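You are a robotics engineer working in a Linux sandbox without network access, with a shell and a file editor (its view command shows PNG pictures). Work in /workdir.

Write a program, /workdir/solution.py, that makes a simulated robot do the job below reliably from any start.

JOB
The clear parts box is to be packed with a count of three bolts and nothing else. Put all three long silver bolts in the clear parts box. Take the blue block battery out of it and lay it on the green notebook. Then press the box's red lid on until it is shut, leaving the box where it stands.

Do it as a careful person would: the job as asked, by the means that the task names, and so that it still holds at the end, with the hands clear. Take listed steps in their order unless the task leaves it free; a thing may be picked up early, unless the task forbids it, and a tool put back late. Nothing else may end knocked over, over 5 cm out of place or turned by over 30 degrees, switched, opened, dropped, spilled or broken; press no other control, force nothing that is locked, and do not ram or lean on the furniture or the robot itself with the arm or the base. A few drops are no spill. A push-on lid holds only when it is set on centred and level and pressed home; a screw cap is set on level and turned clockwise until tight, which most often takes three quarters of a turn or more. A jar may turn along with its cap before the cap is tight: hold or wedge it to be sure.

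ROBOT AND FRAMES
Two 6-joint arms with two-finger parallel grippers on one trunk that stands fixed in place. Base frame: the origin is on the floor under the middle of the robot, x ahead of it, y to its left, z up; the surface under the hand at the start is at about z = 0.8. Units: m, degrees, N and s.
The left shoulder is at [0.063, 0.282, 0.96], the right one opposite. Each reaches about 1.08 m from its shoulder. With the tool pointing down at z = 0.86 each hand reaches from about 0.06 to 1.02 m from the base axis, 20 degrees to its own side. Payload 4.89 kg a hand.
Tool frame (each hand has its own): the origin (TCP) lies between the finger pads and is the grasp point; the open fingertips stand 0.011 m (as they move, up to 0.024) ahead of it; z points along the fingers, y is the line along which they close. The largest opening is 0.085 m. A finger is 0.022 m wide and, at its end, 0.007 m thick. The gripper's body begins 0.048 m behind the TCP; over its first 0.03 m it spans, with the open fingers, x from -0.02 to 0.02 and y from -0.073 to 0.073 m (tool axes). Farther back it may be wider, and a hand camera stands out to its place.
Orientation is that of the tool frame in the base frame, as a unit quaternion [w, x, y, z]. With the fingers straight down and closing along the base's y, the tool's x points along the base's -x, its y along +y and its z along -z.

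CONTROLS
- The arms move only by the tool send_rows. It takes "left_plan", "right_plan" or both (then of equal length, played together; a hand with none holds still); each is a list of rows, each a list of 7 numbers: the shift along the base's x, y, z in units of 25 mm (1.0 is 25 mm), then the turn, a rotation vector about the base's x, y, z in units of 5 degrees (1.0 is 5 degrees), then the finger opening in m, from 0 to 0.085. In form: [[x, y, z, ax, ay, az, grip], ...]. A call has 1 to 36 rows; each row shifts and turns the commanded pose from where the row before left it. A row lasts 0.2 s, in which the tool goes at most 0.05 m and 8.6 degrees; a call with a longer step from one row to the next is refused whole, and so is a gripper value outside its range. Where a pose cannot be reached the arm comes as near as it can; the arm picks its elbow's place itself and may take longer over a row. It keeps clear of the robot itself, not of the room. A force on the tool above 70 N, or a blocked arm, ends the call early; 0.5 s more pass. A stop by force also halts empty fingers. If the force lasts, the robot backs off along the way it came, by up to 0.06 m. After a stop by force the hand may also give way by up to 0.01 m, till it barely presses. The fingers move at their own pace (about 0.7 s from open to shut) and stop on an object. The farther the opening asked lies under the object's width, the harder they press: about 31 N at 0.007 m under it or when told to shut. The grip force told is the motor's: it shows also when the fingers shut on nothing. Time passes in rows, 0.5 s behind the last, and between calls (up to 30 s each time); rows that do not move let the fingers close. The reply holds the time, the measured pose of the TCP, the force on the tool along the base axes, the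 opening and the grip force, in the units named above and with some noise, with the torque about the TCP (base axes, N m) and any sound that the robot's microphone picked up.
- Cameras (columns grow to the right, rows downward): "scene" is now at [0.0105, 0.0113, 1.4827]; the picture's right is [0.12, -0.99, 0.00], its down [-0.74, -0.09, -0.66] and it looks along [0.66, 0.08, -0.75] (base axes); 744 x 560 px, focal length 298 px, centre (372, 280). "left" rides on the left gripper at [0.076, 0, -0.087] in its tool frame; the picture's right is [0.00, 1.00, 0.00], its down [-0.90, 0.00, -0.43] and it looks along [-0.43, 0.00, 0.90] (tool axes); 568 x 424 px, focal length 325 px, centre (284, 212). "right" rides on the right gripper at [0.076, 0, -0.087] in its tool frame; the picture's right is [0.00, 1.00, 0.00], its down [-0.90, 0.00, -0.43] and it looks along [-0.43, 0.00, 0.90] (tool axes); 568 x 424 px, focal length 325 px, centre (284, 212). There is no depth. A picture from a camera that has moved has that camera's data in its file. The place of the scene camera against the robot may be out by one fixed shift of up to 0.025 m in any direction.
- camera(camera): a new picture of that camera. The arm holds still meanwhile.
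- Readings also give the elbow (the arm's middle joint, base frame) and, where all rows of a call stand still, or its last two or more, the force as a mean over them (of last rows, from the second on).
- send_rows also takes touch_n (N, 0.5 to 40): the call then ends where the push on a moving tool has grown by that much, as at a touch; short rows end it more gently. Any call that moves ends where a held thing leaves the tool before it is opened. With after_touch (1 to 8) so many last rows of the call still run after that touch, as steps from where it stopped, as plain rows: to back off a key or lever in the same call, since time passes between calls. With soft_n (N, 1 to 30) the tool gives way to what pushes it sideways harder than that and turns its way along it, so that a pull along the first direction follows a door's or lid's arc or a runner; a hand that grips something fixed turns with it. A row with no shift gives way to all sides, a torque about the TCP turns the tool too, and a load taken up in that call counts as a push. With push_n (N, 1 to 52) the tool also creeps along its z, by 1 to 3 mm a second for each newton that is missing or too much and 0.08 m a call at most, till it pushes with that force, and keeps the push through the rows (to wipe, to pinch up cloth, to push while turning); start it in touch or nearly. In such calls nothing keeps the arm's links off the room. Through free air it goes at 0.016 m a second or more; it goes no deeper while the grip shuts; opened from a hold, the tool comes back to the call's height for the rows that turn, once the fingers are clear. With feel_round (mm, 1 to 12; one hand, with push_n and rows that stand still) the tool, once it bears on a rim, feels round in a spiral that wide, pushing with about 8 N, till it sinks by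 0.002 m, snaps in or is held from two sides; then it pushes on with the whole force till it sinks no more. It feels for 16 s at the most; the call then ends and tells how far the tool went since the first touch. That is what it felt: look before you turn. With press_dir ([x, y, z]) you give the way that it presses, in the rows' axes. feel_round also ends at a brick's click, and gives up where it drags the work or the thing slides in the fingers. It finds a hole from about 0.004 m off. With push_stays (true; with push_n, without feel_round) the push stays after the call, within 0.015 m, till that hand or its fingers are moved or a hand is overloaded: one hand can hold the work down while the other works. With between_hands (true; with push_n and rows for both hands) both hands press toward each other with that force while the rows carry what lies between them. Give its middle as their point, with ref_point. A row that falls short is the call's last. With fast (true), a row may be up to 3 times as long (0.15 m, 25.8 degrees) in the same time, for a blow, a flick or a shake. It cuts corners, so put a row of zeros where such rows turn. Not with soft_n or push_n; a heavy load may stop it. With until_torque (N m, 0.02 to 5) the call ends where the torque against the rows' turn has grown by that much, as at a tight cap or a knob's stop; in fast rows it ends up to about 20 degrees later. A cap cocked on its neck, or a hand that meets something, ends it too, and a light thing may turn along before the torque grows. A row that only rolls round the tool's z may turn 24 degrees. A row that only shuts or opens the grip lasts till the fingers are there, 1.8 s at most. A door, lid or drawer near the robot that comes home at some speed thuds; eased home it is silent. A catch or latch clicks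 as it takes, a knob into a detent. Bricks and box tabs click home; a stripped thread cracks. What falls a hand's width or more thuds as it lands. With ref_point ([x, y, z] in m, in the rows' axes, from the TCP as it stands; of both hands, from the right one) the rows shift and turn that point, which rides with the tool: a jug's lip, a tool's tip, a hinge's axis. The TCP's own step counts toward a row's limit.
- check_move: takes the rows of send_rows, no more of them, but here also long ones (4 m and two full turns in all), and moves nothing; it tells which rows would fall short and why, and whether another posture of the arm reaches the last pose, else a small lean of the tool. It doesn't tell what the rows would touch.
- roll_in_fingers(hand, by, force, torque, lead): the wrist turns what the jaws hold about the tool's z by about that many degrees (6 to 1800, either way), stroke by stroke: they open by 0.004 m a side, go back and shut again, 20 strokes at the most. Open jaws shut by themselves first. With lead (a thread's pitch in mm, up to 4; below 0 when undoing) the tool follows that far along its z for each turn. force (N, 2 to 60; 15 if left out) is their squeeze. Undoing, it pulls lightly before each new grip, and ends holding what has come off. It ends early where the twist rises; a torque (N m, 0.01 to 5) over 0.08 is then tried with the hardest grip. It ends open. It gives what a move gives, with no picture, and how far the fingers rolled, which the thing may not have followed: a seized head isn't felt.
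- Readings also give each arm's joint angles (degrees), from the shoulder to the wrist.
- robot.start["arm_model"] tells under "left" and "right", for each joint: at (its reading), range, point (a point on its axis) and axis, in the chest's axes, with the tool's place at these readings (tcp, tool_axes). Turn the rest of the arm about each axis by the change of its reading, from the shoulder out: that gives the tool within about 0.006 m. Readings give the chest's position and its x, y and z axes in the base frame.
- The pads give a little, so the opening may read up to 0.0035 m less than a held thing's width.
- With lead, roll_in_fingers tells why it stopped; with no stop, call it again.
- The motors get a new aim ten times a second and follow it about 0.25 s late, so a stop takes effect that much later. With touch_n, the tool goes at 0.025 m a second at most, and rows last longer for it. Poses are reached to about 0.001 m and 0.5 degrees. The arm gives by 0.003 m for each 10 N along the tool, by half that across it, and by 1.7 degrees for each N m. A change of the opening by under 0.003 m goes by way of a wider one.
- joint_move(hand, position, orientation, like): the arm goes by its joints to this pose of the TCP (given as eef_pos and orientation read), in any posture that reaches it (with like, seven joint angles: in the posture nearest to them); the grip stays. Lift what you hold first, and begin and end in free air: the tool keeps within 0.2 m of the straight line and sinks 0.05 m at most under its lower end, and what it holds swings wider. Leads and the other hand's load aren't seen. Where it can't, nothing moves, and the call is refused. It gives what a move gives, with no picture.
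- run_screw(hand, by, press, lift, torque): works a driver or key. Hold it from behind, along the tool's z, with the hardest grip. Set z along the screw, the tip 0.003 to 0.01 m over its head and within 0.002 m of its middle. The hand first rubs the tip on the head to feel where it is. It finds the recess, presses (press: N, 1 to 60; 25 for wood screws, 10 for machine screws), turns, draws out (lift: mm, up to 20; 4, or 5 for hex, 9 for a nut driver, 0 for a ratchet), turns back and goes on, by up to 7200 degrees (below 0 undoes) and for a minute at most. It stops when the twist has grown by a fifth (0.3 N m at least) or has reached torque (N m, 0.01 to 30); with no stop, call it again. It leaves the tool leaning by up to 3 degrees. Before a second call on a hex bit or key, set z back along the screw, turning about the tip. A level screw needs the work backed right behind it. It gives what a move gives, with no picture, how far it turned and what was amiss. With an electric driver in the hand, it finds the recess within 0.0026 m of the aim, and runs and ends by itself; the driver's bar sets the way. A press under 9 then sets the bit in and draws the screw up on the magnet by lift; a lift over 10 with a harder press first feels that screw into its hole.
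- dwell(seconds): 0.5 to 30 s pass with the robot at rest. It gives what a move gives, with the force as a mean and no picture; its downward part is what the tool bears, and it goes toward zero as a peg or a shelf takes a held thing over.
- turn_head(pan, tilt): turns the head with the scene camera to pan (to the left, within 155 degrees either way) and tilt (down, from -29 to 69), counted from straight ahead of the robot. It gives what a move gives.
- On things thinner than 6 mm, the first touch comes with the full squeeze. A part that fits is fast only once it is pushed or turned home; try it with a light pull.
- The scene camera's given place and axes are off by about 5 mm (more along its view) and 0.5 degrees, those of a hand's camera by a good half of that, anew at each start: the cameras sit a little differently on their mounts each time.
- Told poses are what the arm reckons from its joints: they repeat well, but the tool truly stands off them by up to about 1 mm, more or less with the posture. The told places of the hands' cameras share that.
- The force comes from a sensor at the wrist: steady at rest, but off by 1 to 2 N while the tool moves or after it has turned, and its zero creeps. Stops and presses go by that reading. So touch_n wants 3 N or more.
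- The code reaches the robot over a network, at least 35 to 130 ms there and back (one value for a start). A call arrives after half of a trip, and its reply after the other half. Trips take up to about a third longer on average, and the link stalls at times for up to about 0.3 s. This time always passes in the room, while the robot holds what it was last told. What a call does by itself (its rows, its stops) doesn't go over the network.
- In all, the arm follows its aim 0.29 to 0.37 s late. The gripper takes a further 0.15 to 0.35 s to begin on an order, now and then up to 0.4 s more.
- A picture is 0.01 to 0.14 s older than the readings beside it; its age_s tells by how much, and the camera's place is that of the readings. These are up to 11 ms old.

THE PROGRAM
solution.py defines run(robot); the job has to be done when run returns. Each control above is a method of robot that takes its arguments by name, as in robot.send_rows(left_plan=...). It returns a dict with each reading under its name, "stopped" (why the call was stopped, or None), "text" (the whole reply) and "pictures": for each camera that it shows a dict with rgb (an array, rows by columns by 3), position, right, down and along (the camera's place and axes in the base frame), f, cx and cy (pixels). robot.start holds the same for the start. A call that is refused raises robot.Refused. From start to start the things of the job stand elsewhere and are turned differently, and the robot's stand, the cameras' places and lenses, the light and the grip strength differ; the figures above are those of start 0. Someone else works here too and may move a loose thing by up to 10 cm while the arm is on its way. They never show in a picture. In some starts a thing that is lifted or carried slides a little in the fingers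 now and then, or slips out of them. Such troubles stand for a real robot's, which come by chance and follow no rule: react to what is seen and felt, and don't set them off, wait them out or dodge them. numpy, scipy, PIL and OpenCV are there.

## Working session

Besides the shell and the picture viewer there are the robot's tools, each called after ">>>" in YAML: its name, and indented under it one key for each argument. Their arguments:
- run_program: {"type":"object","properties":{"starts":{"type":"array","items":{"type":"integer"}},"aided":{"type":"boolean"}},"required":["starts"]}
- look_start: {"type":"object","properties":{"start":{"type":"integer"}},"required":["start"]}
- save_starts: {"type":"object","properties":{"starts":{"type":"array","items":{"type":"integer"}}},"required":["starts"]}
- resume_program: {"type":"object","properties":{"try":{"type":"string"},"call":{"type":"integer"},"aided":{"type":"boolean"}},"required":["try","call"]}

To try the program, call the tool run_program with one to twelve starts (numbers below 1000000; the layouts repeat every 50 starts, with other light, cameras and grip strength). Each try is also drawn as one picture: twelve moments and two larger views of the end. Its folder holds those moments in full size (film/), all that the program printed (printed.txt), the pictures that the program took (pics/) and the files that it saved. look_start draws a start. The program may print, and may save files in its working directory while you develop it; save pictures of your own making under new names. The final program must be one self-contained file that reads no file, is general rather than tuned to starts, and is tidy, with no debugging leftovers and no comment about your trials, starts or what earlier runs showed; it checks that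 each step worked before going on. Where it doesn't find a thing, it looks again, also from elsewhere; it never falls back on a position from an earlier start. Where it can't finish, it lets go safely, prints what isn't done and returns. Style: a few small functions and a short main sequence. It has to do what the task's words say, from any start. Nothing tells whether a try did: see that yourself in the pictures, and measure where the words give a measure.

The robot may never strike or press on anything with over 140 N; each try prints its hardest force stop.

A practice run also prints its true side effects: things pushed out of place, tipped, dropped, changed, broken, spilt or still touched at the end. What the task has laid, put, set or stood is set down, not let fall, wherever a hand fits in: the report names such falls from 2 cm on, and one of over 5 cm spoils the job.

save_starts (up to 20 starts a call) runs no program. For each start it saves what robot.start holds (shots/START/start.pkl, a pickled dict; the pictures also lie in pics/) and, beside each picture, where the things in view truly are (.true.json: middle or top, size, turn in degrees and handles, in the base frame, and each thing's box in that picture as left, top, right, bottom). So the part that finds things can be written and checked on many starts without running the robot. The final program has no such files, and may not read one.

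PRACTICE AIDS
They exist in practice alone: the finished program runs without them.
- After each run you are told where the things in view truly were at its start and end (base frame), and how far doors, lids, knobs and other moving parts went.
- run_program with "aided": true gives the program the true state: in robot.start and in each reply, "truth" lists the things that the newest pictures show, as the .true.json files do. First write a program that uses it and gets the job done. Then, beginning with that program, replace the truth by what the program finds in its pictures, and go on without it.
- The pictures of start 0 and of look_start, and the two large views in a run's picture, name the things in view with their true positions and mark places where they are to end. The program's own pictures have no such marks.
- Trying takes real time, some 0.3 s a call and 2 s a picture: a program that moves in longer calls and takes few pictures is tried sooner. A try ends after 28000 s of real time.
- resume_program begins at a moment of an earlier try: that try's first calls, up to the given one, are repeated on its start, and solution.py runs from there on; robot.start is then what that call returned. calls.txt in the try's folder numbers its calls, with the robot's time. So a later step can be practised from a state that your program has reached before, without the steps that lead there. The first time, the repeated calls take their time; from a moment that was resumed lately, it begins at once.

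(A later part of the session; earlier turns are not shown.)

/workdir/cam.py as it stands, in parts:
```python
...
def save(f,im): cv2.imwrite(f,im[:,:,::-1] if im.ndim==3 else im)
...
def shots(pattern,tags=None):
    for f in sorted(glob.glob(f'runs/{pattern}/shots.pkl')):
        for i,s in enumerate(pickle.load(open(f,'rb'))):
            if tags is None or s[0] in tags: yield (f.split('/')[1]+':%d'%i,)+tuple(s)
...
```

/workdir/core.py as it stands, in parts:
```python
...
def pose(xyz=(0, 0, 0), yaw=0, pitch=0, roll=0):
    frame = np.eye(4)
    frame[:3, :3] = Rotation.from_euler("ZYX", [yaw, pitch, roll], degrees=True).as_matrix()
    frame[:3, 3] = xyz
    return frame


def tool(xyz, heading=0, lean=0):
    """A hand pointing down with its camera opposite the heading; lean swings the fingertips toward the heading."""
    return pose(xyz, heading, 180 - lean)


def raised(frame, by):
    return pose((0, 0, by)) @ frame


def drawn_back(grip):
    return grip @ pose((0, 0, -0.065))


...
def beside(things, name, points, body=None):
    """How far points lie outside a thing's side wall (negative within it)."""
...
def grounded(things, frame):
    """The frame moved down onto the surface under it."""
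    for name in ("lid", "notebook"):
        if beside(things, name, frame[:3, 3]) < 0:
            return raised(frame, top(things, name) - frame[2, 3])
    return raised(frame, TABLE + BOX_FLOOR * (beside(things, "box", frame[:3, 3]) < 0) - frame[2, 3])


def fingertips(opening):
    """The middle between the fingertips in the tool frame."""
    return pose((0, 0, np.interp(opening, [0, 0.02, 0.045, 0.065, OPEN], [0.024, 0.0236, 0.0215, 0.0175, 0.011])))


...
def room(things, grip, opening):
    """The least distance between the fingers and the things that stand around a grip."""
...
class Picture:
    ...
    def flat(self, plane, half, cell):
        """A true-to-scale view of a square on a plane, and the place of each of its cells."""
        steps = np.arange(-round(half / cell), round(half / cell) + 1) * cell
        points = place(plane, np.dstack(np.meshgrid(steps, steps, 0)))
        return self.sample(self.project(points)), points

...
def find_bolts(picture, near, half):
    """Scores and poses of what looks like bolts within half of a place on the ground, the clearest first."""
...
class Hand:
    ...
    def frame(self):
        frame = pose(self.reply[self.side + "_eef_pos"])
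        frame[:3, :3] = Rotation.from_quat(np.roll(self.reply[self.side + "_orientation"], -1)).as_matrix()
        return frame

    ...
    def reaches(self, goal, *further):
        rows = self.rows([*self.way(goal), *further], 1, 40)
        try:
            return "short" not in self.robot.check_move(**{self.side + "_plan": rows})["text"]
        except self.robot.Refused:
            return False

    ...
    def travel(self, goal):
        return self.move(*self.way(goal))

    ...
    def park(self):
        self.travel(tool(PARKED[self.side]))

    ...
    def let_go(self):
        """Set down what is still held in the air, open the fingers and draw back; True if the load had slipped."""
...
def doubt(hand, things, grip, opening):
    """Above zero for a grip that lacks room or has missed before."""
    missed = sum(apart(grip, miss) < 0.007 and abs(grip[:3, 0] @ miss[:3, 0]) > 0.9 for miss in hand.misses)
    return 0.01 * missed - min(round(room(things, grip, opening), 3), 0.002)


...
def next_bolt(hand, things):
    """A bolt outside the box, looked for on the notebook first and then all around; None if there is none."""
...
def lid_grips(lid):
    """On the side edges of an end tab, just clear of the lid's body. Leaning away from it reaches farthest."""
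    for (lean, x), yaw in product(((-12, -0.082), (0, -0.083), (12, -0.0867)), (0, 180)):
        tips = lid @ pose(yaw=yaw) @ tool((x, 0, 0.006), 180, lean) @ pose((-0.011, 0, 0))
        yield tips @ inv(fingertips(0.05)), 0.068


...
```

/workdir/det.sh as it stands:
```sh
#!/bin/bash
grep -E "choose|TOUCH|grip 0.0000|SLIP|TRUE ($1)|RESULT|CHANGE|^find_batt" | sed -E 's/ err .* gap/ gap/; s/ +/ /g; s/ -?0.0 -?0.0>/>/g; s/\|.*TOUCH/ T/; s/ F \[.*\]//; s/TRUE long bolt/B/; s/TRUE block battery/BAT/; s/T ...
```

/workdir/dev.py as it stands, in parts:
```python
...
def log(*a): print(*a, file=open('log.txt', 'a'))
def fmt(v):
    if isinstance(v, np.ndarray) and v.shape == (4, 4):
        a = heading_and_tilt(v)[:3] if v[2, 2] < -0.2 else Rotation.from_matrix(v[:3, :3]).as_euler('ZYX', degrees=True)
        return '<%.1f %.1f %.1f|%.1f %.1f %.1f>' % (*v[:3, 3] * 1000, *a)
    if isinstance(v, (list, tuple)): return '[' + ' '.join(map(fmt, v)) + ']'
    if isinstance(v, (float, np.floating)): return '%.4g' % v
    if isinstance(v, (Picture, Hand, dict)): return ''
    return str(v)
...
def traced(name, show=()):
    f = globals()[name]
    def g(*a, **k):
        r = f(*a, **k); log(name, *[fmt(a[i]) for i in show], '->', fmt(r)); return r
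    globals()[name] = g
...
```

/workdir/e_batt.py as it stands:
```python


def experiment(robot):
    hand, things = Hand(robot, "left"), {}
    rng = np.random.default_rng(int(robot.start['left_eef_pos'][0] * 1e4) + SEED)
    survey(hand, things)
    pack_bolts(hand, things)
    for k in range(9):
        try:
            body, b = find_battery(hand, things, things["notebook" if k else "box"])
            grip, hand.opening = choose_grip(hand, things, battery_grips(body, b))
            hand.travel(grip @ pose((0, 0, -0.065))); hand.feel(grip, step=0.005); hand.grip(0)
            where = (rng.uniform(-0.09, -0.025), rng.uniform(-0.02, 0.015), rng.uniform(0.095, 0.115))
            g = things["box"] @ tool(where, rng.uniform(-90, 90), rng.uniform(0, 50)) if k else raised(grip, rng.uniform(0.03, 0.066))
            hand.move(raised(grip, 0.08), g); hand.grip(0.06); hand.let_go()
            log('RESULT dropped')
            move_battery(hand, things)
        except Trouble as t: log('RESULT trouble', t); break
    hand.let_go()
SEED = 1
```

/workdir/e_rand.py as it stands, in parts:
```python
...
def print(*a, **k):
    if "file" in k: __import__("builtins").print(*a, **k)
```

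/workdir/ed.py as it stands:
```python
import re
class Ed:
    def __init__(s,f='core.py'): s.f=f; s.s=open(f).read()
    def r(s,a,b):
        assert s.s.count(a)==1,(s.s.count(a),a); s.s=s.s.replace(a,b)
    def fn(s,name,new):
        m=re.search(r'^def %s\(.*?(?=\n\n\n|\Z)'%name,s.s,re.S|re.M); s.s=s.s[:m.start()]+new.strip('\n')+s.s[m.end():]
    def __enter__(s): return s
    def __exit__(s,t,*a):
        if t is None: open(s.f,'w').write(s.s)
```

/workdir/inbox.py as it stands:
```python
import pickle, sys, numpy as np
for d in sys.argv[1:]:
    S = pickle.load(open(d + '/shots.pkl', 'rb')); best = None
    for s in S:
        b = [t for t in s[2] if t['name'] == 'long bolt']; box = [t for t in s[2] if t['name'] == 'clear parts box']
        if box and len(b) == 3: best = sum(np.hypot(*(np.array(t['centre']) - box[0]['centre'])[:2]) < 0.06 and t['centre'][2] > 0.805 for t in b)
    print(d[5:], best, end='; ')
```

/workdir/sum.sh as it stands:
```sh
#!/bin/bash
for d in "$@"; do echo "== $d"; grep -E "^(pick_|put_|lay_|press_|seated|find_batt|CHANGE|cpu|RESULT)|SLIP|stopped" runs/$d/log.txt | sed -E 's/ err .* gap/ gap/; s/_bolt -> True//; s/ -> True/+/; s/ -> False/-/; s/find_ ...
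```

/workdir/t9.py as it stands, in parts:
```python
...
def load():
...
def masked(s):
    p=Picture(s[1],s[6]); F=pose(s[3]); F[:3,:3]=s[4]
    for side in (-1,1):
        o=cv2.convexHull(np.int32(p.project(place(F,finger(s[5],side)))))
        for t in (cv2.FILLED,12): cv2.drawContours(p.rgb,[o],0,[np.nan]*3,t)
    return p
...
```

```bash
cd /workdir && python - <<'E'
from ed import Ed
with Ed() as e:
    e.fn('loose_bolts','''
def is_silver(picture, bolt):
    """On the pale bench a silver shank looks grey: neither as pale as the bench nor black."""
    pale = np.log(np.nan_to_num(picture.flat(bolt, 0.06, 0.001)[0].min(2)) + 15)
    shank = np.median(pale[59:62, 45:76], axis=1) - np.percentile(pale, 90)
    return shank.min() < -0.12 and shank.mean() > -0.8


def loose_bolts(things, picture, near, half, least):
    """Bolts outside the box. The farther from it and from the notebook, the clearer one has to be."""
    for score, bolt in find_bolts(picture, grounded(things, near), half):
        off_box, off_notebook = (beside(things, name, bolt[:3, 3]) for name in ("box", "notebook"))
        clear = score > max(least, 0.4 + 1.8 * min(off_box, off_notebook, 0.15))
        if off_box > 0 and clear and (off_notebook < 0 or is_silver(picture, bolt)):
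            yield grounded(things, bolt)
''')
    e.r('''def choose_grip(hand''','''def in_reach(hand, grips):
    return ((grip, opening) for grip, opening in grips if hand.reaches(grip, drawn_back(grip)))


def choose_grip(hand''')
    e.r('''    for grip, opening in sorted(grips, key=lambda pair: doubt(hand, things, *pair)):
        if hand.reaches(grip, drawn_back(grip)):
            return grip, opening
''','''    for choice in in_reach(hand, sorted(grips, key=lambda pair: doubt(hand, things, *pair))):
        return choice
''')
    e.fn('gets_at_lid','''
def gets_at_lid(hand, things):
    return any(in_reach(hand, (pair for pair in lid_grips(things["lid"]) if doubt(hand, things, *pair) < 0.015)))
''')
    e.r('''            if bolt is not None:
                return bolt
    return None


def bolt_grips''','''            if bolt is not None and any(in_reach(hand, bolt_grips(bolt))):
                return bolt
    return None


def bolt_grips''')
E
cat e_rand.py; python -c "
from PIL import Image
Image.open('runs/064_start30/film.png').crop((0,600,640,1000)).save('tmp.png')"
```

```text
def experiment(robot):
    """Bolts are staged by letting them go at random points of the usual way to the box."""
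    hand, things = Hand(robot, "left"), {}
    rng = np.random.default_rng(int(robot.start['left_eef_pos'][0] * 1e4) + SEED)
    survey(hand, things)
    real, left = globals()['put_bolt'], [7]
    def put(hand, things, slot):
        if left[0] <= 0: return real(hand, things, slot)
        left[0] -= 1
        release = things["box"] @ tool((slot, 0, BOX_FLOOR + 0.01), 90, -20) @ inv(fingertips(0))
        rows = hand.rows([raised(release, TRAVEL - release[2, 3])], 0.035, 7)
        k = int(rng.integers(1, min(36, max(2, len(rows) * 0.85))))
        hand.reply = robot.send_rows(left_plan=rows[:k])
        hand.grip(0.02); log('RESULT drop')
        return False
    globals()['put_bolt'] = put
    try: pack_bolts(hand, things)
    except Trouble as t: log('RESULT trouble', t)
    hand.let_go(); hand.view(things["box"], 0.33)
SEED = 1
def print(*a, **k):
    if "file" in k: __import__("builtins").print(*a, **k)
```

View /workdir/tmp.png

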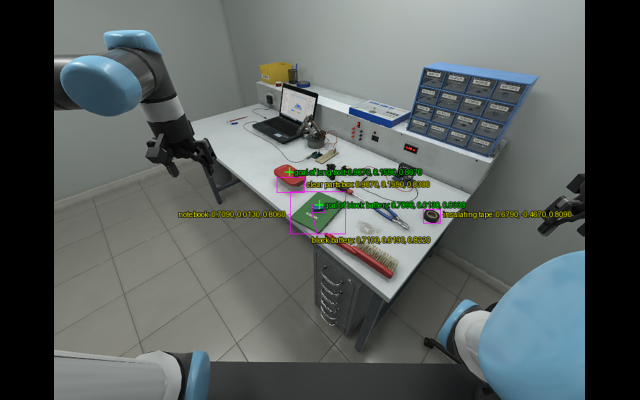

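```bash
cd /workdir && python - <<'E'
from ed import Ed
with Ed() as e:
    e.r('''    hand.let_go()
    hand.park()
''','''    hand.let_go()
    hand.travel(raised(hand.frame(), 0.15))
''')
E
sed -i 's/Hand(robot, "left")/Hand(robot, "left", robot.start)/' e_rand.py e_batt.py; cat core.py dev.py > solution.py
```

```text
(no output)
```

>>> run_program:
  starts: [35,85,36]
  aided: true

```text
start 35: the program ran to its end; ended at 335 s after 371 calls; force stops 0; side effects: none; picture: runs/069_start35/film.png
truly, at the start (base frame, m): clear parts box middle [0.976, 0.156, 0.83], turned -135.0 degrees; long bolt middle [0.827, 0.066, 0.817], turned -42.0 degrees; long bolt middle [0.847, -0.06, 0.817], turned -42.0 degrees; block battery middle [0.951, 0.131, 0.828], turned -135.0 degrees; notebook middle [0.836, 0.004, 0.806], turned 48.0 degrees; hand brush middle [0.568, -0.133, 0.818], turned -132.0 degrees; lid middle [0.689, -0.18, 0.818], turned -135.0 degrees; pliers middle [0.744, -0.291, 0.808], turned -143.0 degrees; insulating tape middle [0.75, -0.467, 0.809], turned -135.0 degrees; cross screwdriver middle [0.894, -0.145, 0.815], turned -131.0 degrees
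truly, at the end (base frame, m): clear parts box middle [0.976, 0.158, 0.83], turned -135.0 degrees; block battery middle [0.837, 0.008, 0.822], turned -171.0 degrees; notebook middle [0.836, 0.004, 0.806], turned 48.0 degrees; lid middle [0.976, 0.158, 0.859], turned -135.0 degrees; cross screwdriver middle [0.894, -0.145, 0.815], turned -131.0 degrees; spare servo middle [1.032, -0.049, 0.821], turned -150.0 degrees
truly, parts that move: fan rotor turns from 0 (shut) to 360 (open) degrees: 0 at the start, 0 to 0 on the way, 0 at the end; top tool cabinet drawer slides from 0 (shut) to 315 (open) mm: 0 at the start, 0 to 0 on the way, 0 at the end; upper arm link turns from 15 (shut) to 165 (open) degrees: 42.8 at the start, 42.8 to 42.8 on the way, 42.8 at the end; second tool cabinet drawer slides from 0 (shut) to 315 (open) mm: 0 at the start, 0 to 0 on the way, 0 at the end
The fingers missed the bolt.
The bolt slipped out of the fingers.

start 85: the program ran to its end; ended at 281 s after 328 calls; force stops 0; side effects: none; picture: runs/069_start85/film.png
truly, at the start (base frame, m): clear parts box middle [0.976, 0.156, 0.83], turned -135.0 degrees; long bolt middle [0.827, 0.067, 0.817], turned -42.0 degrees; long bolt middle [0.847, -0.06, 0.817], turned -42.0 degrees; block battery middle [0.951, 0.131, 0.828], turned -135.0 degrees; notebook middle [0.836, 0.004, 0.806], turned 48.0 degrees; lid middle [0.689, -0.18, 0.818], turned -135.0 degrees; hand brush middle [0.568, -0.133, 0.818], turned -132.0 degrees; pliers middle [0.744, -0.291, 0.808], turned -143.0 degrees; insulating tape middle [0.75, -0.467, 0.809], turned -135.0 degrees; cross screwdriver middle [0.895, -0.145, 0.815], turned -131.0 degrees; black fan lead middle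 [0.907, -0.333, 0.802]
truly, at the end (base frame, m): clear parts box middle [0.976, 0.157, 0.83], turned -135.0 degrees; block battery middle [0.839, 0.009, 0.822], turned -170.0 degrees; notebook middle [0.836, 0.004, 0.806], turned 48.0 degrees; lid middle [0.976, 0.157, 0.859], turned -135.0 degrees; cross screwdriver middle [0.895, -0.145, 0.815], turned -131.0 degrees; spare servo middle [1.032, -0.049, 0.821], turned -150.0 degrees
truly, parts that move: fan rotor turns from 0 (shut) to 360 (open) degrees: 0 at the start, 0 to 0 on the way, 0 at the end; top tool cabinet drawer slides from 0 (shut) to 315 (open) mm: 0 at the start, 0 to 0 on the way, 0 at the end; upper arm link turns from 15 (shut) to 165 (open) degrees: 42.8 at the start, 42.8 to 42.8 on the way, 42.8 at the end; second tool cabinet drawer slides from 0 (shut) to 315 (open) mm: 0 at the start, 0 to 0 on the way, 0 at the end

start 36: the program ran to its end; ended at 266 s after 203 calls; force stops 0; side effects: none; picture: runs/069_start36/film.png
truly, at the start (base frame, m): long bolt middle [0.69, 0.067, 0.817], turned 135.0 degrees; clear parts box middle [0.905, 0.156, 0.83], turned -135.0 degrees; long bolt middle [0.761, -0.004, 0.817], turned 135.0 degrees; long bolt middle [0.746, 0.123, 0.817], turned 135.0 degrees; block battery middle [0.88, 0.131, 0.828], turned -135.0 degrees; notebook middle [0.754, 0.059, 0.806], turned -135.0 degrees; lid middle [0.619, -0.18, 0.818], turned -135.0 degrees; hand brush middle [0.498, -0.133, 0.818], turned -132.0 degrees; pliers middle [0.673, -0.291, 0.808], turned -143.0 degrees
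truly, at the end (base frame, m): clear parts box middle [0.906, 0.156, 0.83], turned -135.0 degrees; block battery middle [0.752, 0.06, 0.822], turned 10.0 degrees; notebook middle [0.755, 0.059, 0.806], turned -135.0 degrees; lid middle [0.906, 0.156, 0.859], turned -135.0 degrees; cross screwdriver middle [0.824, -0.145, 0.815], turned -131.0 degrees; insulating tape middle [0.679, -0.467, 0.809], turned -135.0 degrees; spare servo middle [0.962, -0.049, 0.821], turned -150.0 degrees
truly, parts that move: fan rotor turns from 0 (shut) to 360 (open) degrees: 0 at the start, 0 to 0 on the way, 0 at the end; top tool cabinet drawer slides from 0 (shut) to 315 (open) mm: 0 at the start, 0 to 0 on the way, 0 at the end; second tool cabinet drawer slides from 0 (shut) to 315 (open) mm: 0 at the start, 0 to 0 on the way, 0 at the end
```

```bash
cd /workdir && python inbox.py runs/069*; echo; for d in 35 85; do grep -E "choose_grip|grip 0.0000|SLIP|put_bolt -" runs/069_start$d/log.txt | sed -E 's/ +/ /g; s/choose_grip ->//; s/grip 0.0000 ->/g/; s/ err.*SLIP/ SLIP/' | cut -c1-70 | tr '\n' ';'; echo; done
```

```text
069_start35 3; 069_start36 3; 069_start85 3; 
 [<849.1 -60.9 838.9|136.0 -13.9 -14.4> 0.02]; g 0.0035 F [0. 0. 1.] ;put_bolt -> True; [<899.6 -1.6 838.9|136.0 -13.9 -14.4> 0.02]; g 0.0 F [ 0. 0. -0.] ; [<826.4 65.1 836.6|136.0 0.0 0.0> 0.02]; g 0.0035 F [-0. -0. -1.] ; t105 move <826.3 64.7 915.5|136.1 -0.0 -0.1> SLIP ; [<827.9 65.9 836.6|136.0 0.0 0.0> 0.02]; g 0.0039 F [ 0. -0. -0.] ;put_bolt -> True; [<824.1 37.7 836.6|140.0 0.0 0.0> 0.02]; g 0.0035 F [0. 0. 0.] ;put_bolt -> True; [<948.5 134.8 857.6|-45.5 -8.6 -8.4> 0.0372]; g 0.0265 F [1. 0. 0.] ; [<837.2 16.5 864.4|-80.3 -27.6 -4.7> 0.0372]; g 0.0265 F [-0. -0. 1.] ; [<621.3 -248.5 823.0|-135.2 8.1 -8.9>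 0.068]; g 0.0499 F [-0. 0. 3.] ;
 [<827.6 66.5 836.6|136.0 0.0 0.0> 0.02]; g 0.0036 F [ 0. -1. 0.] ;put_bolt -> True; [<899.9 -1.3 838.9|136.0 -13.9 -14.4> 0.02]; g 0.0041 F [ 1. -0. -1.] ;put_bolt -> True; [<846.3 -61.0 838.9|136.0 -13.9 -14.4> 0.02]; g 0.0041 F [-1. 0. 0.] ;put_bolt -> True; [<948.5 134.6 857.6|-45.0 -8.5 -8.5> 0.0372]; g 0.0265 F [-1. 1. -0.] ; [<836.9 16.0 864.4|-80.0 -27.6 -4.8> 0.0372]; g 0.0265 F [-0. 1. 0.] ; [<621.7 -248.7 823.1|-134.9 8.3 -9.1> 0.068]; g 0.05 F [ 0. 0. -1.] ;
```

```bash
cd /workdir && python - <<'E'
s=open('e_rand.py').read()
s=s.replace("[7]","[4]").replace("    hand.let_go(); hand.view","    hand.let_go(); log('RESULT search'); traced('confirm_bolt', [2]); log('RESULT found', fmt(next_bolt(hand, things))); hand.view").replace("SEED = 1","SEED = 2")
open('e_rand2.py','w').write(s)
E
cat core.py dev.py e_rand2.py > solution.py
```

```text
(no output)
```

>>> run_program:
  starts: [36,135,77,71,78,83]
  aided: true

```text
start 36: the program ran to its end; ended at 621 s after 558 calls; force stops 0; side effects: none; picture: runs/070_start36/film.png
truly, at the start (base frame, m): long bolt middle [0.69, 0.067, 0.817], turned 135.0 degrees; clear parts box middle [0.905, 0.156, 0.83], turned -135.0 degrees; long bolt middle [0.761, -0.004, 0.817], turned 135.0 degrees; long bolt middle [0.746, 0.123, 0.817], turned 135.0 degrees; block battery middle [0.88, 0.131, 0.828], turned -135.0 degrees; notebook middle [0.754, 0.059, 0.806], turned -135.0 degrees; lid middle [0.619, -0.18, 0.818], turned -135.0 degrees; hand brush middle [0.498, -0.133, 0.818], turned -132.0 degrees; pliers middle [0.673, -0.291, 0.808], turned -143.0 degrees
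truly, at the end (base frame, m): long bolt middle [0.921, 0.156, 0.806], turned 146.0 degrees; clear parts box middle [0.911, 0.152, 0.83], turned -129.0 degrees; long bolt middle [0.832, 0.061, 0.816], turned 132.0 degrees; long bolt middle [0.921, 0.165, 0.807], turned 139.0 degrees; block battery middle [0.889, 0.125, 0.828], turned -130.0 degrees; notebook middle [0.746, 0.042, 0.806], turned -137.0 degrees; hex key middle [1.015, 0.053, 0.802], turned -125.0 degrees; spare servo middle [0.962, -0.049, 0.821], turned -150.0 degrees; spare servo middle [1.039, -0.049, 0.821], turned -110.0 degrees; square usb plug middle [1.157, 0.08, 0.809], turned -133.0 degrees; cross screwdriver middle [0.824, -0.145, 0.815], turned -131.0 degrees; burnt out servo middle [1.015, -0.131, 0.82], turned -127.0 degrees; controller board middle [1.191, 0.034, 0.807], turned -133.0 degrees; breadboard middle [1.175, -0.031, 0.804], turned -129.0 degrees; insulating tape middle [0.679, -0.467, 0.809], turned -135.0 degrees
truly, parts that move: fan rotor turns from 0 (shut) to 360 (open) degrees: 0 at the start, 0 to 0 on the way, 0 at the end; top tool cabinet drawer slides from 0 (shut) to 315 (open) mm: 0 at the start, 0 to 0 on the way, 0 at the end; upper arm link turns from 15 (shut) to 165 (open) degrees: 42.8 at the start, 42.8 to 42.8 on the way, 42.8 at the end

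start 135: the program ran to its end; ended at 837 s after 2749 calls; force stops 0; side effects: none; picture: runs/070_start135/film.png
truly, at the start (base frame, m): long bolt middle [0.901, -0.001, 0.817], turned -42.0 degrees; clear parts box middle [0.976, 0.156, 0.83], turned -135.0 degrees; long bolt middle [0.827, 0.067, 0.817], turned -42.0 degrees; long bolt middle [0.847, -0.06, 0.817], turned -42.0 degrees; block battery middle [0.951, 0.131, 0.828], turned -135.0 degrees; notebook middle [0.836, 0.004, 0.806], turned 48.0 degrees; lid middle [0.689, -0.18, 0.818], turned -135.0 degrees; pliers middle [0.744, -0.291, 0.808], turned -143.0 degrees; hand brush middle [0.568, -0.133, 0.818], turned -132.0 degrees; insulating tape middle [0.75, -0.467, 0.809], turned -135.0 degrees; black fan lead middle [0.907, -0.333, 0.802]; cross screwdriver middle [0.895, -0.145, 0.815], turned -131.0 degrees
truly, at the end (base frame, m): long bolt middle [1.002, -0.007, 0.803], turned 6.0 degrees; clear parts box middle [0.976, 0.156, 0.83], turned -135.0 degrees; long bolt middle [0.947, 0.114, 0.807], turned 138.0 degrees; long bolt middle [0.983, 0.173, 0.807], turned -43.0 degrees; block battery middle [0.951, 0.131, 0.828], turned -135.0 degrees; notebook middle [0.829, 0.011, 0.806], turned 51.0 degrees; hex key middle [1.085, 0.053, 0.802], turned -125.0 degrees; spare servo middle [1.032, -0.049, 0.821], turned -150.0 degrees; spare servo middle [1.11, -0.049, 0.821], turned -110.0 degrees; cross screwdriver middle [0.895, -0.145, 0.815], turned -131.0 degrees; burnt out servo middle [1.085, -0.131, 0.82], turned -127.0 degrees; controller board middle [1.262, 0.035, 0.807], turned -133.0 degrees; breadboard middle [1.246, -0.031, 0.804], turned -129.0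 degrees
truly, parts that move: top tool cabinet drawer slides from 0 (shut) to 315 (open) mm: 0 at the start, 0 to 0 on the way, 0 at the end; upper arm link turns from 15 (shut) to 165 (open) degrees: 42.8 at the start, 42.8 to 42.8 on the way, 42.8 at the end

start 77: the program ran to its end; ended at 328 s after 334 calls; force stops 0; side effects: none; picture: runs/070_start77/film.png
truly, at the start (base frame, m): long bolt middle [0.723, 0.011, 0.817], turned 129.0 degrees; clear parts box middle [0.94, 0.12, 0.83], turned -135.0 degrees; long bolt middle [0.785, -0.067, 0.817], turned 129.0 degrees; long bolt middle [0.785, 0.061, 0.817], turned 129.0 degrees; block battery middle [0.916, 0.096, 0.828], turned -135.0 degrees; notebook middle [0.786, -0.004, 0.806], turned -141.0 degrees; hand brush middle [0.533, -0.169, 0.818], turned -132.0 degrees; lid middle [0.654, -0.216, 0.818], turned -135.0 degrees; pliers middle [0.709, -0.327, 0.808], turned -143.0 degrees
truly, at the end (base frame, m): long bolt middle [0.943, 0.123, 0.807], turned -52.0 degrees; clear parts box middle [0.94, 0.12, 0.83], turned -135.0 degrees; long bolt middle [0.95, 0.129, 0.806], turned 132.0 degrees; long bolt middle [0.95, 0.138, 0.807], turned 131.0 degrees; block battery middle [0.916, 0.096, 0.828], turned -135.0 degrees; notebook middle [0.786, -0.004, 0.806], turned -141.0 degrees; hex key middle [1.05, 0.018, 0.802], turned -125.0 degrees; spare servo middle [0.997, -0.085, 0.821], turned -150.0 degrees; spare servo middle [1.075, -0.085, 0.821], turned -110.0 degrees; square usb plug middle [1.192, 0.045, 0.809], turned -133.0 degrees; cross screwdriver middle [0.859, -0.18, 0.815], turned -131.0 degrees; burnt out servo middle [1.05, -0.166, 0.82], turned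 -127.0 degrees; controller board middle [1.227, -0.001, 0.807], turned -133.0 degrees; breadboard middle [1.21, -0.067, 0.804], turned -129.0 degrees
truly, parts that move: fan rotor turns from 0 (shut) to 360 (open) degrees: 0 at the start, 0 to 0 on the way, 0 at the end; top tool cabinet drawer slides from 0 (shut) to 315 (open) mm: 0 at the start, 0 to 0 on the way, 0 at the end; upper arm link turns from 15 (shut) to 165 (open) degrees: 42.8 at the start, 42.8 to 42.8 on the way, 42.8 at the end

start 71: the program ran to its end; ended at 817 s after 748 calls; force stops 0; side effects: none; picture: runs/070_start71/film.png
truly, at the start (base frame, m): long bolt middle [0.701, 0.03, 0.817], turned 140.0 degrees; clear parts box middle [0.905, 0.156, 0.83], turned -135.0 degrees; long bolt middle [0.778, -0.035, 0.817], turned 140.0 degrees; long bolt middle [0.753, 0.091, 0.817], turned 140.0 degrees; block battery middle [0.88, 0.131, 0.828], turned -135.0 degrees; notebook middle [0.767, 0.027, 0.806], turned -130.0 degrees; hand brush middle [0.498, -0.133, 0.818], turned -132.0 degrees; lid middle [0.619, -0.18, 0.818], turned -135.0 degrees; pliers middle [0.673, -0.291, 0.808], turned -143.0 degrees; cross screwdriver middle [0.824, -0.145, 0.815], turned -131.0 degrees; insulating tape middle [0.679, -0.467, 0.809], turned -135.0 degrees
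truly, at the end (base frame, m): long bolt middle [0.918, 0.18, 0.806], turned -41.0 degrees; clear parts box middle [0.912, 0.163, 0.83], turned -136.0 degrees; long bolt middle [0.915, 0.174, 0.807], turned 135.0 degrees; long bolt middle [0.929, 0.181, 0.806], turned 143.0 degrees; block battery middle [0.887, 0.138, 0.828], turned -135.0 degrees; notebook middle [0.766, 0.023, 0.806], turned -132.0 degrees; hex key middle [1.015, 0.053, 0.802], turned -125.0 degrees; spare servo middle [0.962, -0.049, 0.821], turned -150.0 degrees; spare servo middle [1.039, -0.049, 0.821], turned -110.0 degrees; cross screwdriver middle [0.824, -0.145, 0.815], turned -131.0 degrees; burnt out servo middle [1.015, -0.131, 0.82], turned -127.0 degrees; controller board middle [1.191, 0.034, 0.807], turned -133.0 degrees; breadboard middle [1.175, -0.031, 0.804], turned -129.0 degrees; insulating tape middle [0.679, -0.467, 0.809], turned -135.0 degrees
truly, parts that move: fan rotor turns from 0 (shut) to 360 (open) degrees: 0 at the start, 0 to 0 on the way, 0 at the end; top tool cabinet drawer slides from 0 (shut) to 315 (open) mm: 0 at the start, 0 to 0 on the way, 0 at the end; upper arm link turns from 15 (shut) to 165 (open) degrees: 42.8 at the start, 42.8 to 42.8 on the way, 42.8 at the end; arm turntable turns from 0 (shut) to 180 (open) degrees: 90 at the start, 90 to 90 on the way, 90 at the end

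start 78: the program ran to its end; ended at 444 s after 438 calls; force stops 0; side effects: none; picture: runs/070_start78/film.png
truly, at the start (base frame, m): long bolt middle [0.813, 0.101, 0.817], turned -51.0 degrees; clear parts box middle [0.905, 0.226, 0.83], turned -135.0 degrees; long bolt middle [0.75, 0.179, 0.817], turned -51.0 degrees; long bolt middle [0.751, 0.051, 0.817], turned -51.0 degrees; block battery middle [0.88, 0.202, 0.828], turned -135.0 degrees; notebook middle [0.75, 0.116, 0.806], turned 39.0 degrees; hand brush middle [0.498, -0.063, 0.818], turned -132.0 degrees; lid middle [0.619, -0.11, 0.818], turned -135.0 degrees; pliers middle [0.673, -0.221, 0.808], turned -143.0 degrees
truly, at the end (base frame, m): long bolt middle [0.934, 0.237, 0.806], turned 151.0 degrees; clear parts box middle [0.905, 0.226, 0.83], turned -135.0 degrees; long bolt middle [0.903, 0.241, 0.807], turned -101.0 degrees; long bolt middle [0.909, 0.243, 0.808], turned 133.0 degrees; block battery middle [0.88, 0.202, 0.828], turned -135.0 degrees; notebook middle [0.75, 0.116, 0.806], turned 39.0 degrees; hex key middle [1.015, 0.124, 0.802], turned -125.0 degrees; spare servo middle [0.962, 0.021, 0.821], turned -150.0 degrees; spare servo middle [1.039, 0.021, 0.821], turned -110.0 degrees; square usb plug middle [1.157, 0.151, 0.809], turned -133.0 degrees; cross screwdriver middle [0.824, -0.074, 0.815], turned -131.0 degrees; burnt out servo middle [1.015, -0.06, 0.82], turned -127.0 degrees; controller board middle [1.191, 0.105, 0.807], turned -133.0 degrees; breadboard middle [1.175, 0.039, 0.804], turned -129.0 degrees
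truly, parts that move: fan rotor turns from 0 (shut) to 360 (open) degrees: 0 at the start, 0 to 0 on the way, 0 at the end; top tool cabinet drawer slides from 0 (shut) to 315 (open) mm: 0 at the start, 0 to 0 on the way, 0 at the end; upper arm link turns from 15 (shut) to 165 (open) degrees: 42.8 at the start, 42.8 to 42.8 on the way, 42.8 at the end

start 83: the program ran to its end; ended at 405 s after 446 calls; force stops 0; side effects: none; picture: runs/070_start83/film.png
truly, at the start (base frame, m): long bolt middle [0.793, -0.051, 0.817], turned -58.0 degrees; clear parts box middle [0.905, 0.085, 0.83], turned -135.0 degrees; long bolt middle [0.74, 0.033, 0.817], turned -58.0 degrees; long bolt middle [0.726, -0.094, 0.817], turned -58.0 degrees; block battery middle [0.88, 0.06, 0.828], turned -135.0 degrees; notebook middle [0.732, -0.029, 0.806], turned 33.0 degrees; pliers middle [0.673, -0.362, 0.808], turned -143.0 degrees; lid middle [0.619, -0.251, 0.818], turned -135.0 degrees; insulating tape middle [0.679, -0.537, 0.809], turned -135.0 degrees; black fan lead middle [0.836, -0.404, 0.802]; hand brush middle [0.498, -0.204, 0.818], turned -132.0 degrees; cross screwdriver middle [0.824, -0.216, 0.815], turned -131.0 degrees; fan rotor middle [0.948, -0.495, 0.848], turned to 0.0 degrees (shut 0.0, open 360.0); black banana plug middle [0.952, -0.294, 0.804], turned -135.0 degrees; test fan middle [0.948, -0.495, 0.844], turned -135.0 degrees; red fan lead middle [0.969, -0.384, 0.802]
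truly, at the end (base frame, m): long bolt middle [0.904, 0.092, 0.833], turned -47.0 degrees; clear parts box middle [0.901, 0.081, 0.83], turned -135.0 degrees; long bolt middle [0.92, 0.122, 0.808], turned -174.0 degrees; long bolt middle [0.915, 0.108, 0.807], turned -62.0 degrees; block battery middle [0.894, 0.073, 0.817], turned 95.0 degrees; notebook middle [0.731, -0.029, 0.806], turned 33.0 degrees; hex key middle [1.015, -0.018, 0.802], turned -125.0 degrees; spare servo middle [0.962, -0.12, 0.821], turned -150.0 degrees; spare servo middle [1.039, -0.12, 0.821], turned -110.0 degrees; cross screwdriver middle [0.824, -0.216, 0.815], turned -131.0 degrees; burnt out servo middle [1.015, -0.202, 0.82], turned -127.0 degrees; controller board middle [1.191, -0.036, 0.807], turned -133.0 degrees; insulating tape middle [0.679, -0.537, 0.809], turned -135.0 degrees; breadboard middle [1.175, -0.102, 0.804], turned -129.0 degrees; hand brush middle [0.498, -0.204, 0.818], turned -132.0 degrees
truly, parts that move: fan rotor turns from 0 (shut) to 360 (open) degrees: 0 at the start, 0 to 0 on the way, 0 at the end; top tool cabinet drawer slides from 0 (shut) to 315 (open) mm: 0 at the start, 0 to 0 on the way, 0 at the end; upper arm link turns from 15 (shut) to 165 (open) degrees: 42.8 at the start, 42.8 to 42.8 on the way, 42.8 at the end
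```

```bash
cd /workdir && python inbox.py runs/070*; echo; ./sum.sh 070_start{36,135,77,71,78,83}; grep -H ^confirm runs/070*/log.txt | cut -c10-120
```

```text
070_start135 2; 070_start36 2; 070_start71 3; 070_start77 3; 070_start78 3; 070_start83 3; 
== 070_start36
standing;pick;RESULT drop;pick_bolt-;pick;RESULT drop;pick;RESULT drop;pick;RESULT drop;pick_bolt-;pick_bolt-;pick_bolt-;pick_bolt-;pick_bolt-;pick_bolt-;pick_bolt-;  t343 move <775.1 117.0 915.6> SLIP ;pick_bolt-;pick;put;pick_bolt-;pick_bolt-;pick;pick;put;RESULT trouble only 2 of the 3 bolts are known to be in the box;RESULT search;RESULT found None;cpu 59 shots 102;
== 070_start135
standing;pick;RESULT drop;pick;RESULT drop;pick;RESULT drop;pick;RESULT drop;pick;put;pick;  t222 move <939.6 -1.5 911.4> SLIP ;pick_bolt-;pick_bolt-;pick_bolt-;pick_bolt-;pick_bolt-;pick_bolt-;pick_bolt-;pick_bolt-;RESULT trouble only 2 of the 3 bolts are known to be in the box;RESULT search;RESULT found None;cpu 98 shots 134;
== 070_start77
standing;pick;RESULT drop;pick;RESULT drop;pick;RESULT drop;pick;RESULT drop;pick;pick;put;pick;put;pick;put;RESULT search;RESULT found None;cpu 29 shots 54;
== 070_start71
standing;pick;RESULT drop;pick;RESULT drop;pick;RESULT drop;pick_bolt-;pick;RESULT drop;pick_bolt-;pick_bolt-;pick_bolt-;pick;put;pick_bolt-;pick;pick;put;pick_bolt-;pick_bolt-;pick_bolt-;pick_bolt-;pick_bolt-;pick_bolt-;pick_bolt-;pick_bolt-;pick_bolt-;pick;put;RESULT search;RESULT found None;cpu 56 shots 109;
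== 070_start78
standing;pick;RESULT drop;pick_bolt-;pick_bolt-;pick_bolt-;pick;RESULT drop;pick;RESULT drop;pick;RESULT drop;pick_bolt-;pick_bolt-;pick;put;pick_bolt-;pick;put;RESULT search;RESULT found None;cpu 47 shots 78;
== 070_start83
standing;pick;RESULT drop;pick;RESULT drop;pick;RESULT drop;pick_bolt-;pick;pick;RESULT drop;pick;put;pick;put;pick;put;RESULT search;RESULT found None;cpu 36 shots 69;
start36/log.txt:confirm_bolt <628.5 78.4 800.0|44.0 0.0 0.0> -> None
start71/log.txt:confirm_bolt <611.6 71.3 800.0|44.0 0.0 0.0> -> None
start83/log.txt:confirm_bolt <604.2 5.0 800.0|44.0 0.0 0.0> -> None
```

```bash
cd /workdir && cat > miss2.py <<'E'
import sys,re,pickle
from core import *
for d in sys.argv[1:]:
    print('==',d); S=pickle.load(open('runs/%s/shots.pkl'%d,'rb')); th={}; T=[]
    for l in open('runs/%s/log.txt'%d):
        if 'look #' in l:
            i=int(re.search(r'#(\d+)',l)[1]); T=[t for t in S[i][2] if t['name']=='long bolt']
            for t in S[i][2]:
                k={'clear parts box':'box','notebook':'notebook','lid':'lid'}.get(t['name'])
                if k and 'yaw' in t: th[k]=pose((*t['centre'][:2],0.8),t['yaw'])
        if l.startswith('choose_grip'):
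            v=[float(x) for x in re.findall(r'-?\d+\.?\d*',l)]; G=tool(np.array(v[:3])/1000,v[3]); G[:3,:3]=Rotation.from_rotvec([v[4],v[5],0],degrees=True).as_matrix()@G[:3,:3]
            tip=(G@fingertips(v[6]))[:3,3]; b=min(T,key=lambda t:norm(t['centre']-tip)) if T else None; z=None; g=None; j=i
        if 'feel' in l and 'G' in dir() and g is None: z=float(re.search(r'<\S+ \S+ (\S+)\|',l)[1])-v[2]
        if 'grip 0.0000' in l: g=l.split('->')[1].strip().replace(' ','')
        if l.startswith('pick_bolt'):
            c=np.array(b['centre']) if b else tip*0; ob,on=beside(th,'box',c)*1000,beside(th,'notebook',c)*1000
            if 'True' in l and on<-15: continue
            print('#%d z%.0f box%.0f nb%.0f yaw%.0f off%.0f'%(j,c[2]*1000,ob,on,(b['yaw']-45)%180 if b else 0,norm((c-tip)[:2])*1000),'lean%.0f op%.0f room%.0f dz%.0f'%(np.hypot(v[4],v[5]),v[6]*1000,min(99,room(th,G,v[6])*1000),z),g,'OK' if 'True' in l else '')
E
python miss2.py 070_start{36,135,71,78}
```

```text
== 070_start36
#14 z803 box16 nb19 yaw67 off8 lean20 op60 room1 dz53 None 
#26 z803 box17 nb18 yaw67 off8 lean0 op60 room-11 dz13 None 
#29 z803 box18 nb18 yaw67 off5 lean32 op32 room-7 dz52 None 
#32 z803 box18 nb18 yaw67 off7 lean20 op60 room0 dz13 None 
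#35 z803 box18 nb18 yaw67 off9 lean0 op32 room-10 dz8 0.0F[-0.0.0.] 
#38 z803 box23 nb24 yaw80 off8 lean32 op60 room2 dz49 None 
#41 z803 box24 nb24 yaw80 off9 lean32 op32 room-0 dz6 0.0F[-0.-0.0.] 
#44 z803 box26 nb24 yaw80 off8 lean0 op60 room-0 dz17 None 
#47 z815 box69 nb-8 yaw101 off0 lean0 op20 room25 dz0 0.0035F[-0.-0.1.] 
#50 z816 box69 nb-8 yaw103 off0 lean0 op20 room25 dz0 0.0035F[-0.0.0.] OK
#54 z803 box26 nb24 yaw80 off5 lean0 op32 room-5 dz8 0.0F[-0.-1.1.] 
#57 z803 box27 nb25 yaw82 off8 lean0 op60 room3 dz17 None 
#60 z803 box27 nb25 yaw82 off7 lean32 op60 room8 dz0 0.0429F[-3.1.6.] OK
== 070_start135
#20 z816 box73 nb-15 yaw93 off7 lean20 op20 room11 dz0 0.004F[0.-0.0.] OK
#24 z803 box71 nb19 yaw55 off6 lean32 op60 room-5 dz2 0.0428F[1.-1.2.] OK
#33 z803 box106 nb46 yaw141 off9 lean32 op32 room3 dz34 None 
#43 z803 box106 nb46 yaw141 off8 lean32 op32 room3 dz34 None 
#52 z803 box106 nb46 yaw141 off8 lean32 op32 room3 dz46 None 
#61 z803 box106 nb46 yaw141 off9 lean32 op32 room3 dz37 None 
#70 z803 box106 nb46 yaw141 off8 lean32 op32 room3 dz32 None 
#80 z803 box106 nb46 yaw141 off9 lean32 op32 room3 dz45 None 
#89 z803 box106 nb46 yaw141 off9 lean32 op32 room3 dz47 None 
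#98 z803 box106 nb46 yaw141 off9 lean32 op32 room3 dz32 None 
== 070_start71
#20 z803 box10 nb46 yaw81 off5 lean20 op20 room2 dz7 0.0F[0.-0.-0.] 
#26 z810 box25 nb15 yaw176 off11 lean32 op12 room2 dz50 None 
#29 z810 box26 nb15 yaw176 off12 lean32 op32 room1 dz12 None 
#32 z806 box21 nb37 yaw130 off10 lean0 op20 room1 dz7 0.0F[-0.0.-0.] 
#35 z805 box19 nb35 yaw123 off8 lean32 op32 room0 dz1 0.0036F[1.-0.3.] OK
#40 z803 box5 nb44 yaw75 off7 lean0 op60 room-6 dz13 None 
#45 z803 box5 nb43 yaw75 off5 lean32 op60 room-5 dz0 0.0432F[-0.1.6.] OK
#52 z810 box34 nb15 yaw177 off6 lean0 op12 room-2 dz10 None 
#55 z810 box41 nb15 yaw173 off5 lean0 op32 room2 dz16 None 
#58 z810 box40 nb16 yaw171 off11 lean20 op20 room6 dz7 0.0F[-0.-1.-0.] 
#61 z809 box47 nb17 yaw173 off5 lean0 op32 room2 dz15 None 
#64 z809 box42 nb17 yaw175 off12 lean0 op32 room2 dz17 None 
#67 z809 box42 nb17 yaw174 off11 lean20 op20 room4 dz6 0.0F[-0.-0.-0.] 
#70 z809 box51 nb18 yaw171 off3 lean0 op32 room4 dz16 None 
#77 z809 box51 nb16 yaw171 off12 lean0 op32 room6 dz16 None 
#83 z809 box51 nb16 yaw170 off12 lean20 op12 room3 dz6 0.0F[0.0.0.] 
#86 z809 box59 nb18 yaw168 off10 lean20 op20 room4 dz0 0.0036F[-0.0.0.] OK
== 070_start78
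#11 z816 box83 nb-38 yaw83 off1 lean0 op20 room20 dz8 0.0F[-0.-0.0.] 
#14 z816 box97 nb-54 yaw84 off1 lean0 op20 room29 dz5 0.0F[1.-0.2.] 
#17 z816 box90 nb-38 yaw84 off1 lean0 op20 room23 dz1 0.0F[0.0.0.] 
#29 z816 box81 nb-39 yaw66 off1 lean0 op20 room18 dz5 0.0F[0.0.2.] 
#32 z816 box98 nb-54 yaw80 off8 lean0 op20 room29 dz8 0.0F[-0.0.-1.] 
#39 z815 box98 nb-54 yaw80 off8 lean0 op20 room28 dz1 0.004F[0.1.1.] 
```

```bash
cd /workdir && python - <<'E'
import pickle
from t9 import *
from PIL import Image
S=pickle.load(open('runs/070_start36/shots.pkl','rb')); T=[]; b=pose((0.832,0.061,0.816),132)
th={'box':pose((0.911,0.152,0.8),-129),'notebook':pose((0.746,0.042,0.8),-137)}; print(beside(th,'notebook',b[:3,3]))
for i in range(66,86):
    p=masked(S[i]); v=p.flat(b,0.05,0.0005)[0]
    if np.isnan(v[80:120,50:150]).any(): continue
    f=find_bolts(p,raised(b,-0.003),0.012)[:1]; print(i,[(round(float(s),2),bool(is_silver(p,q))) for s,q in f],end='; '); T.append(np.uint8(np.nan_to_num(v))[40:-40])
Image.fromarray(np.hstack(T[:6])).save('tmp.png')
E
```

```text
0.0008543871804360254
66 [(0.33, True)]; 67 [(0.44, True)]; 68 [(0.42, True)]; 69 []; 72 [(0.4, True)]; 73 [(0.35, True)]; 74 []; 76 [(0.58, True)]; 77 [(0.23, False)]; 79 [(0.25, True)]; 82 []; 83 [(0.49, False)]; 84 [(0.34, False)]; 85 []; 
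```

View /workdir/tmp.png

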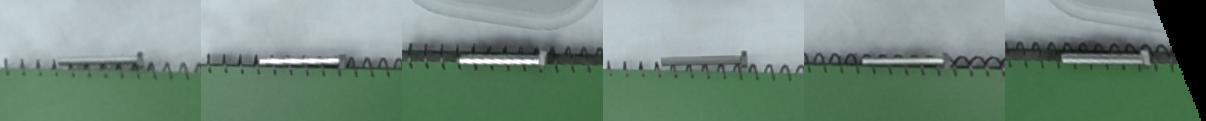

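```bash
cd /workdir && python - <<'E'
from ed import Ed
with Ed() as e:
    e.r("for height in (0, 0.05))","for height in (0, 0.025, 0.05))")
    e.r('''    aside = max(asides, key''','''    asides.append(grip @ pose((0, 0, -0.03)))
    aside = max(asides, key''')
E
cat core.py dev.py > solution.py
```

```text
(no output)
```

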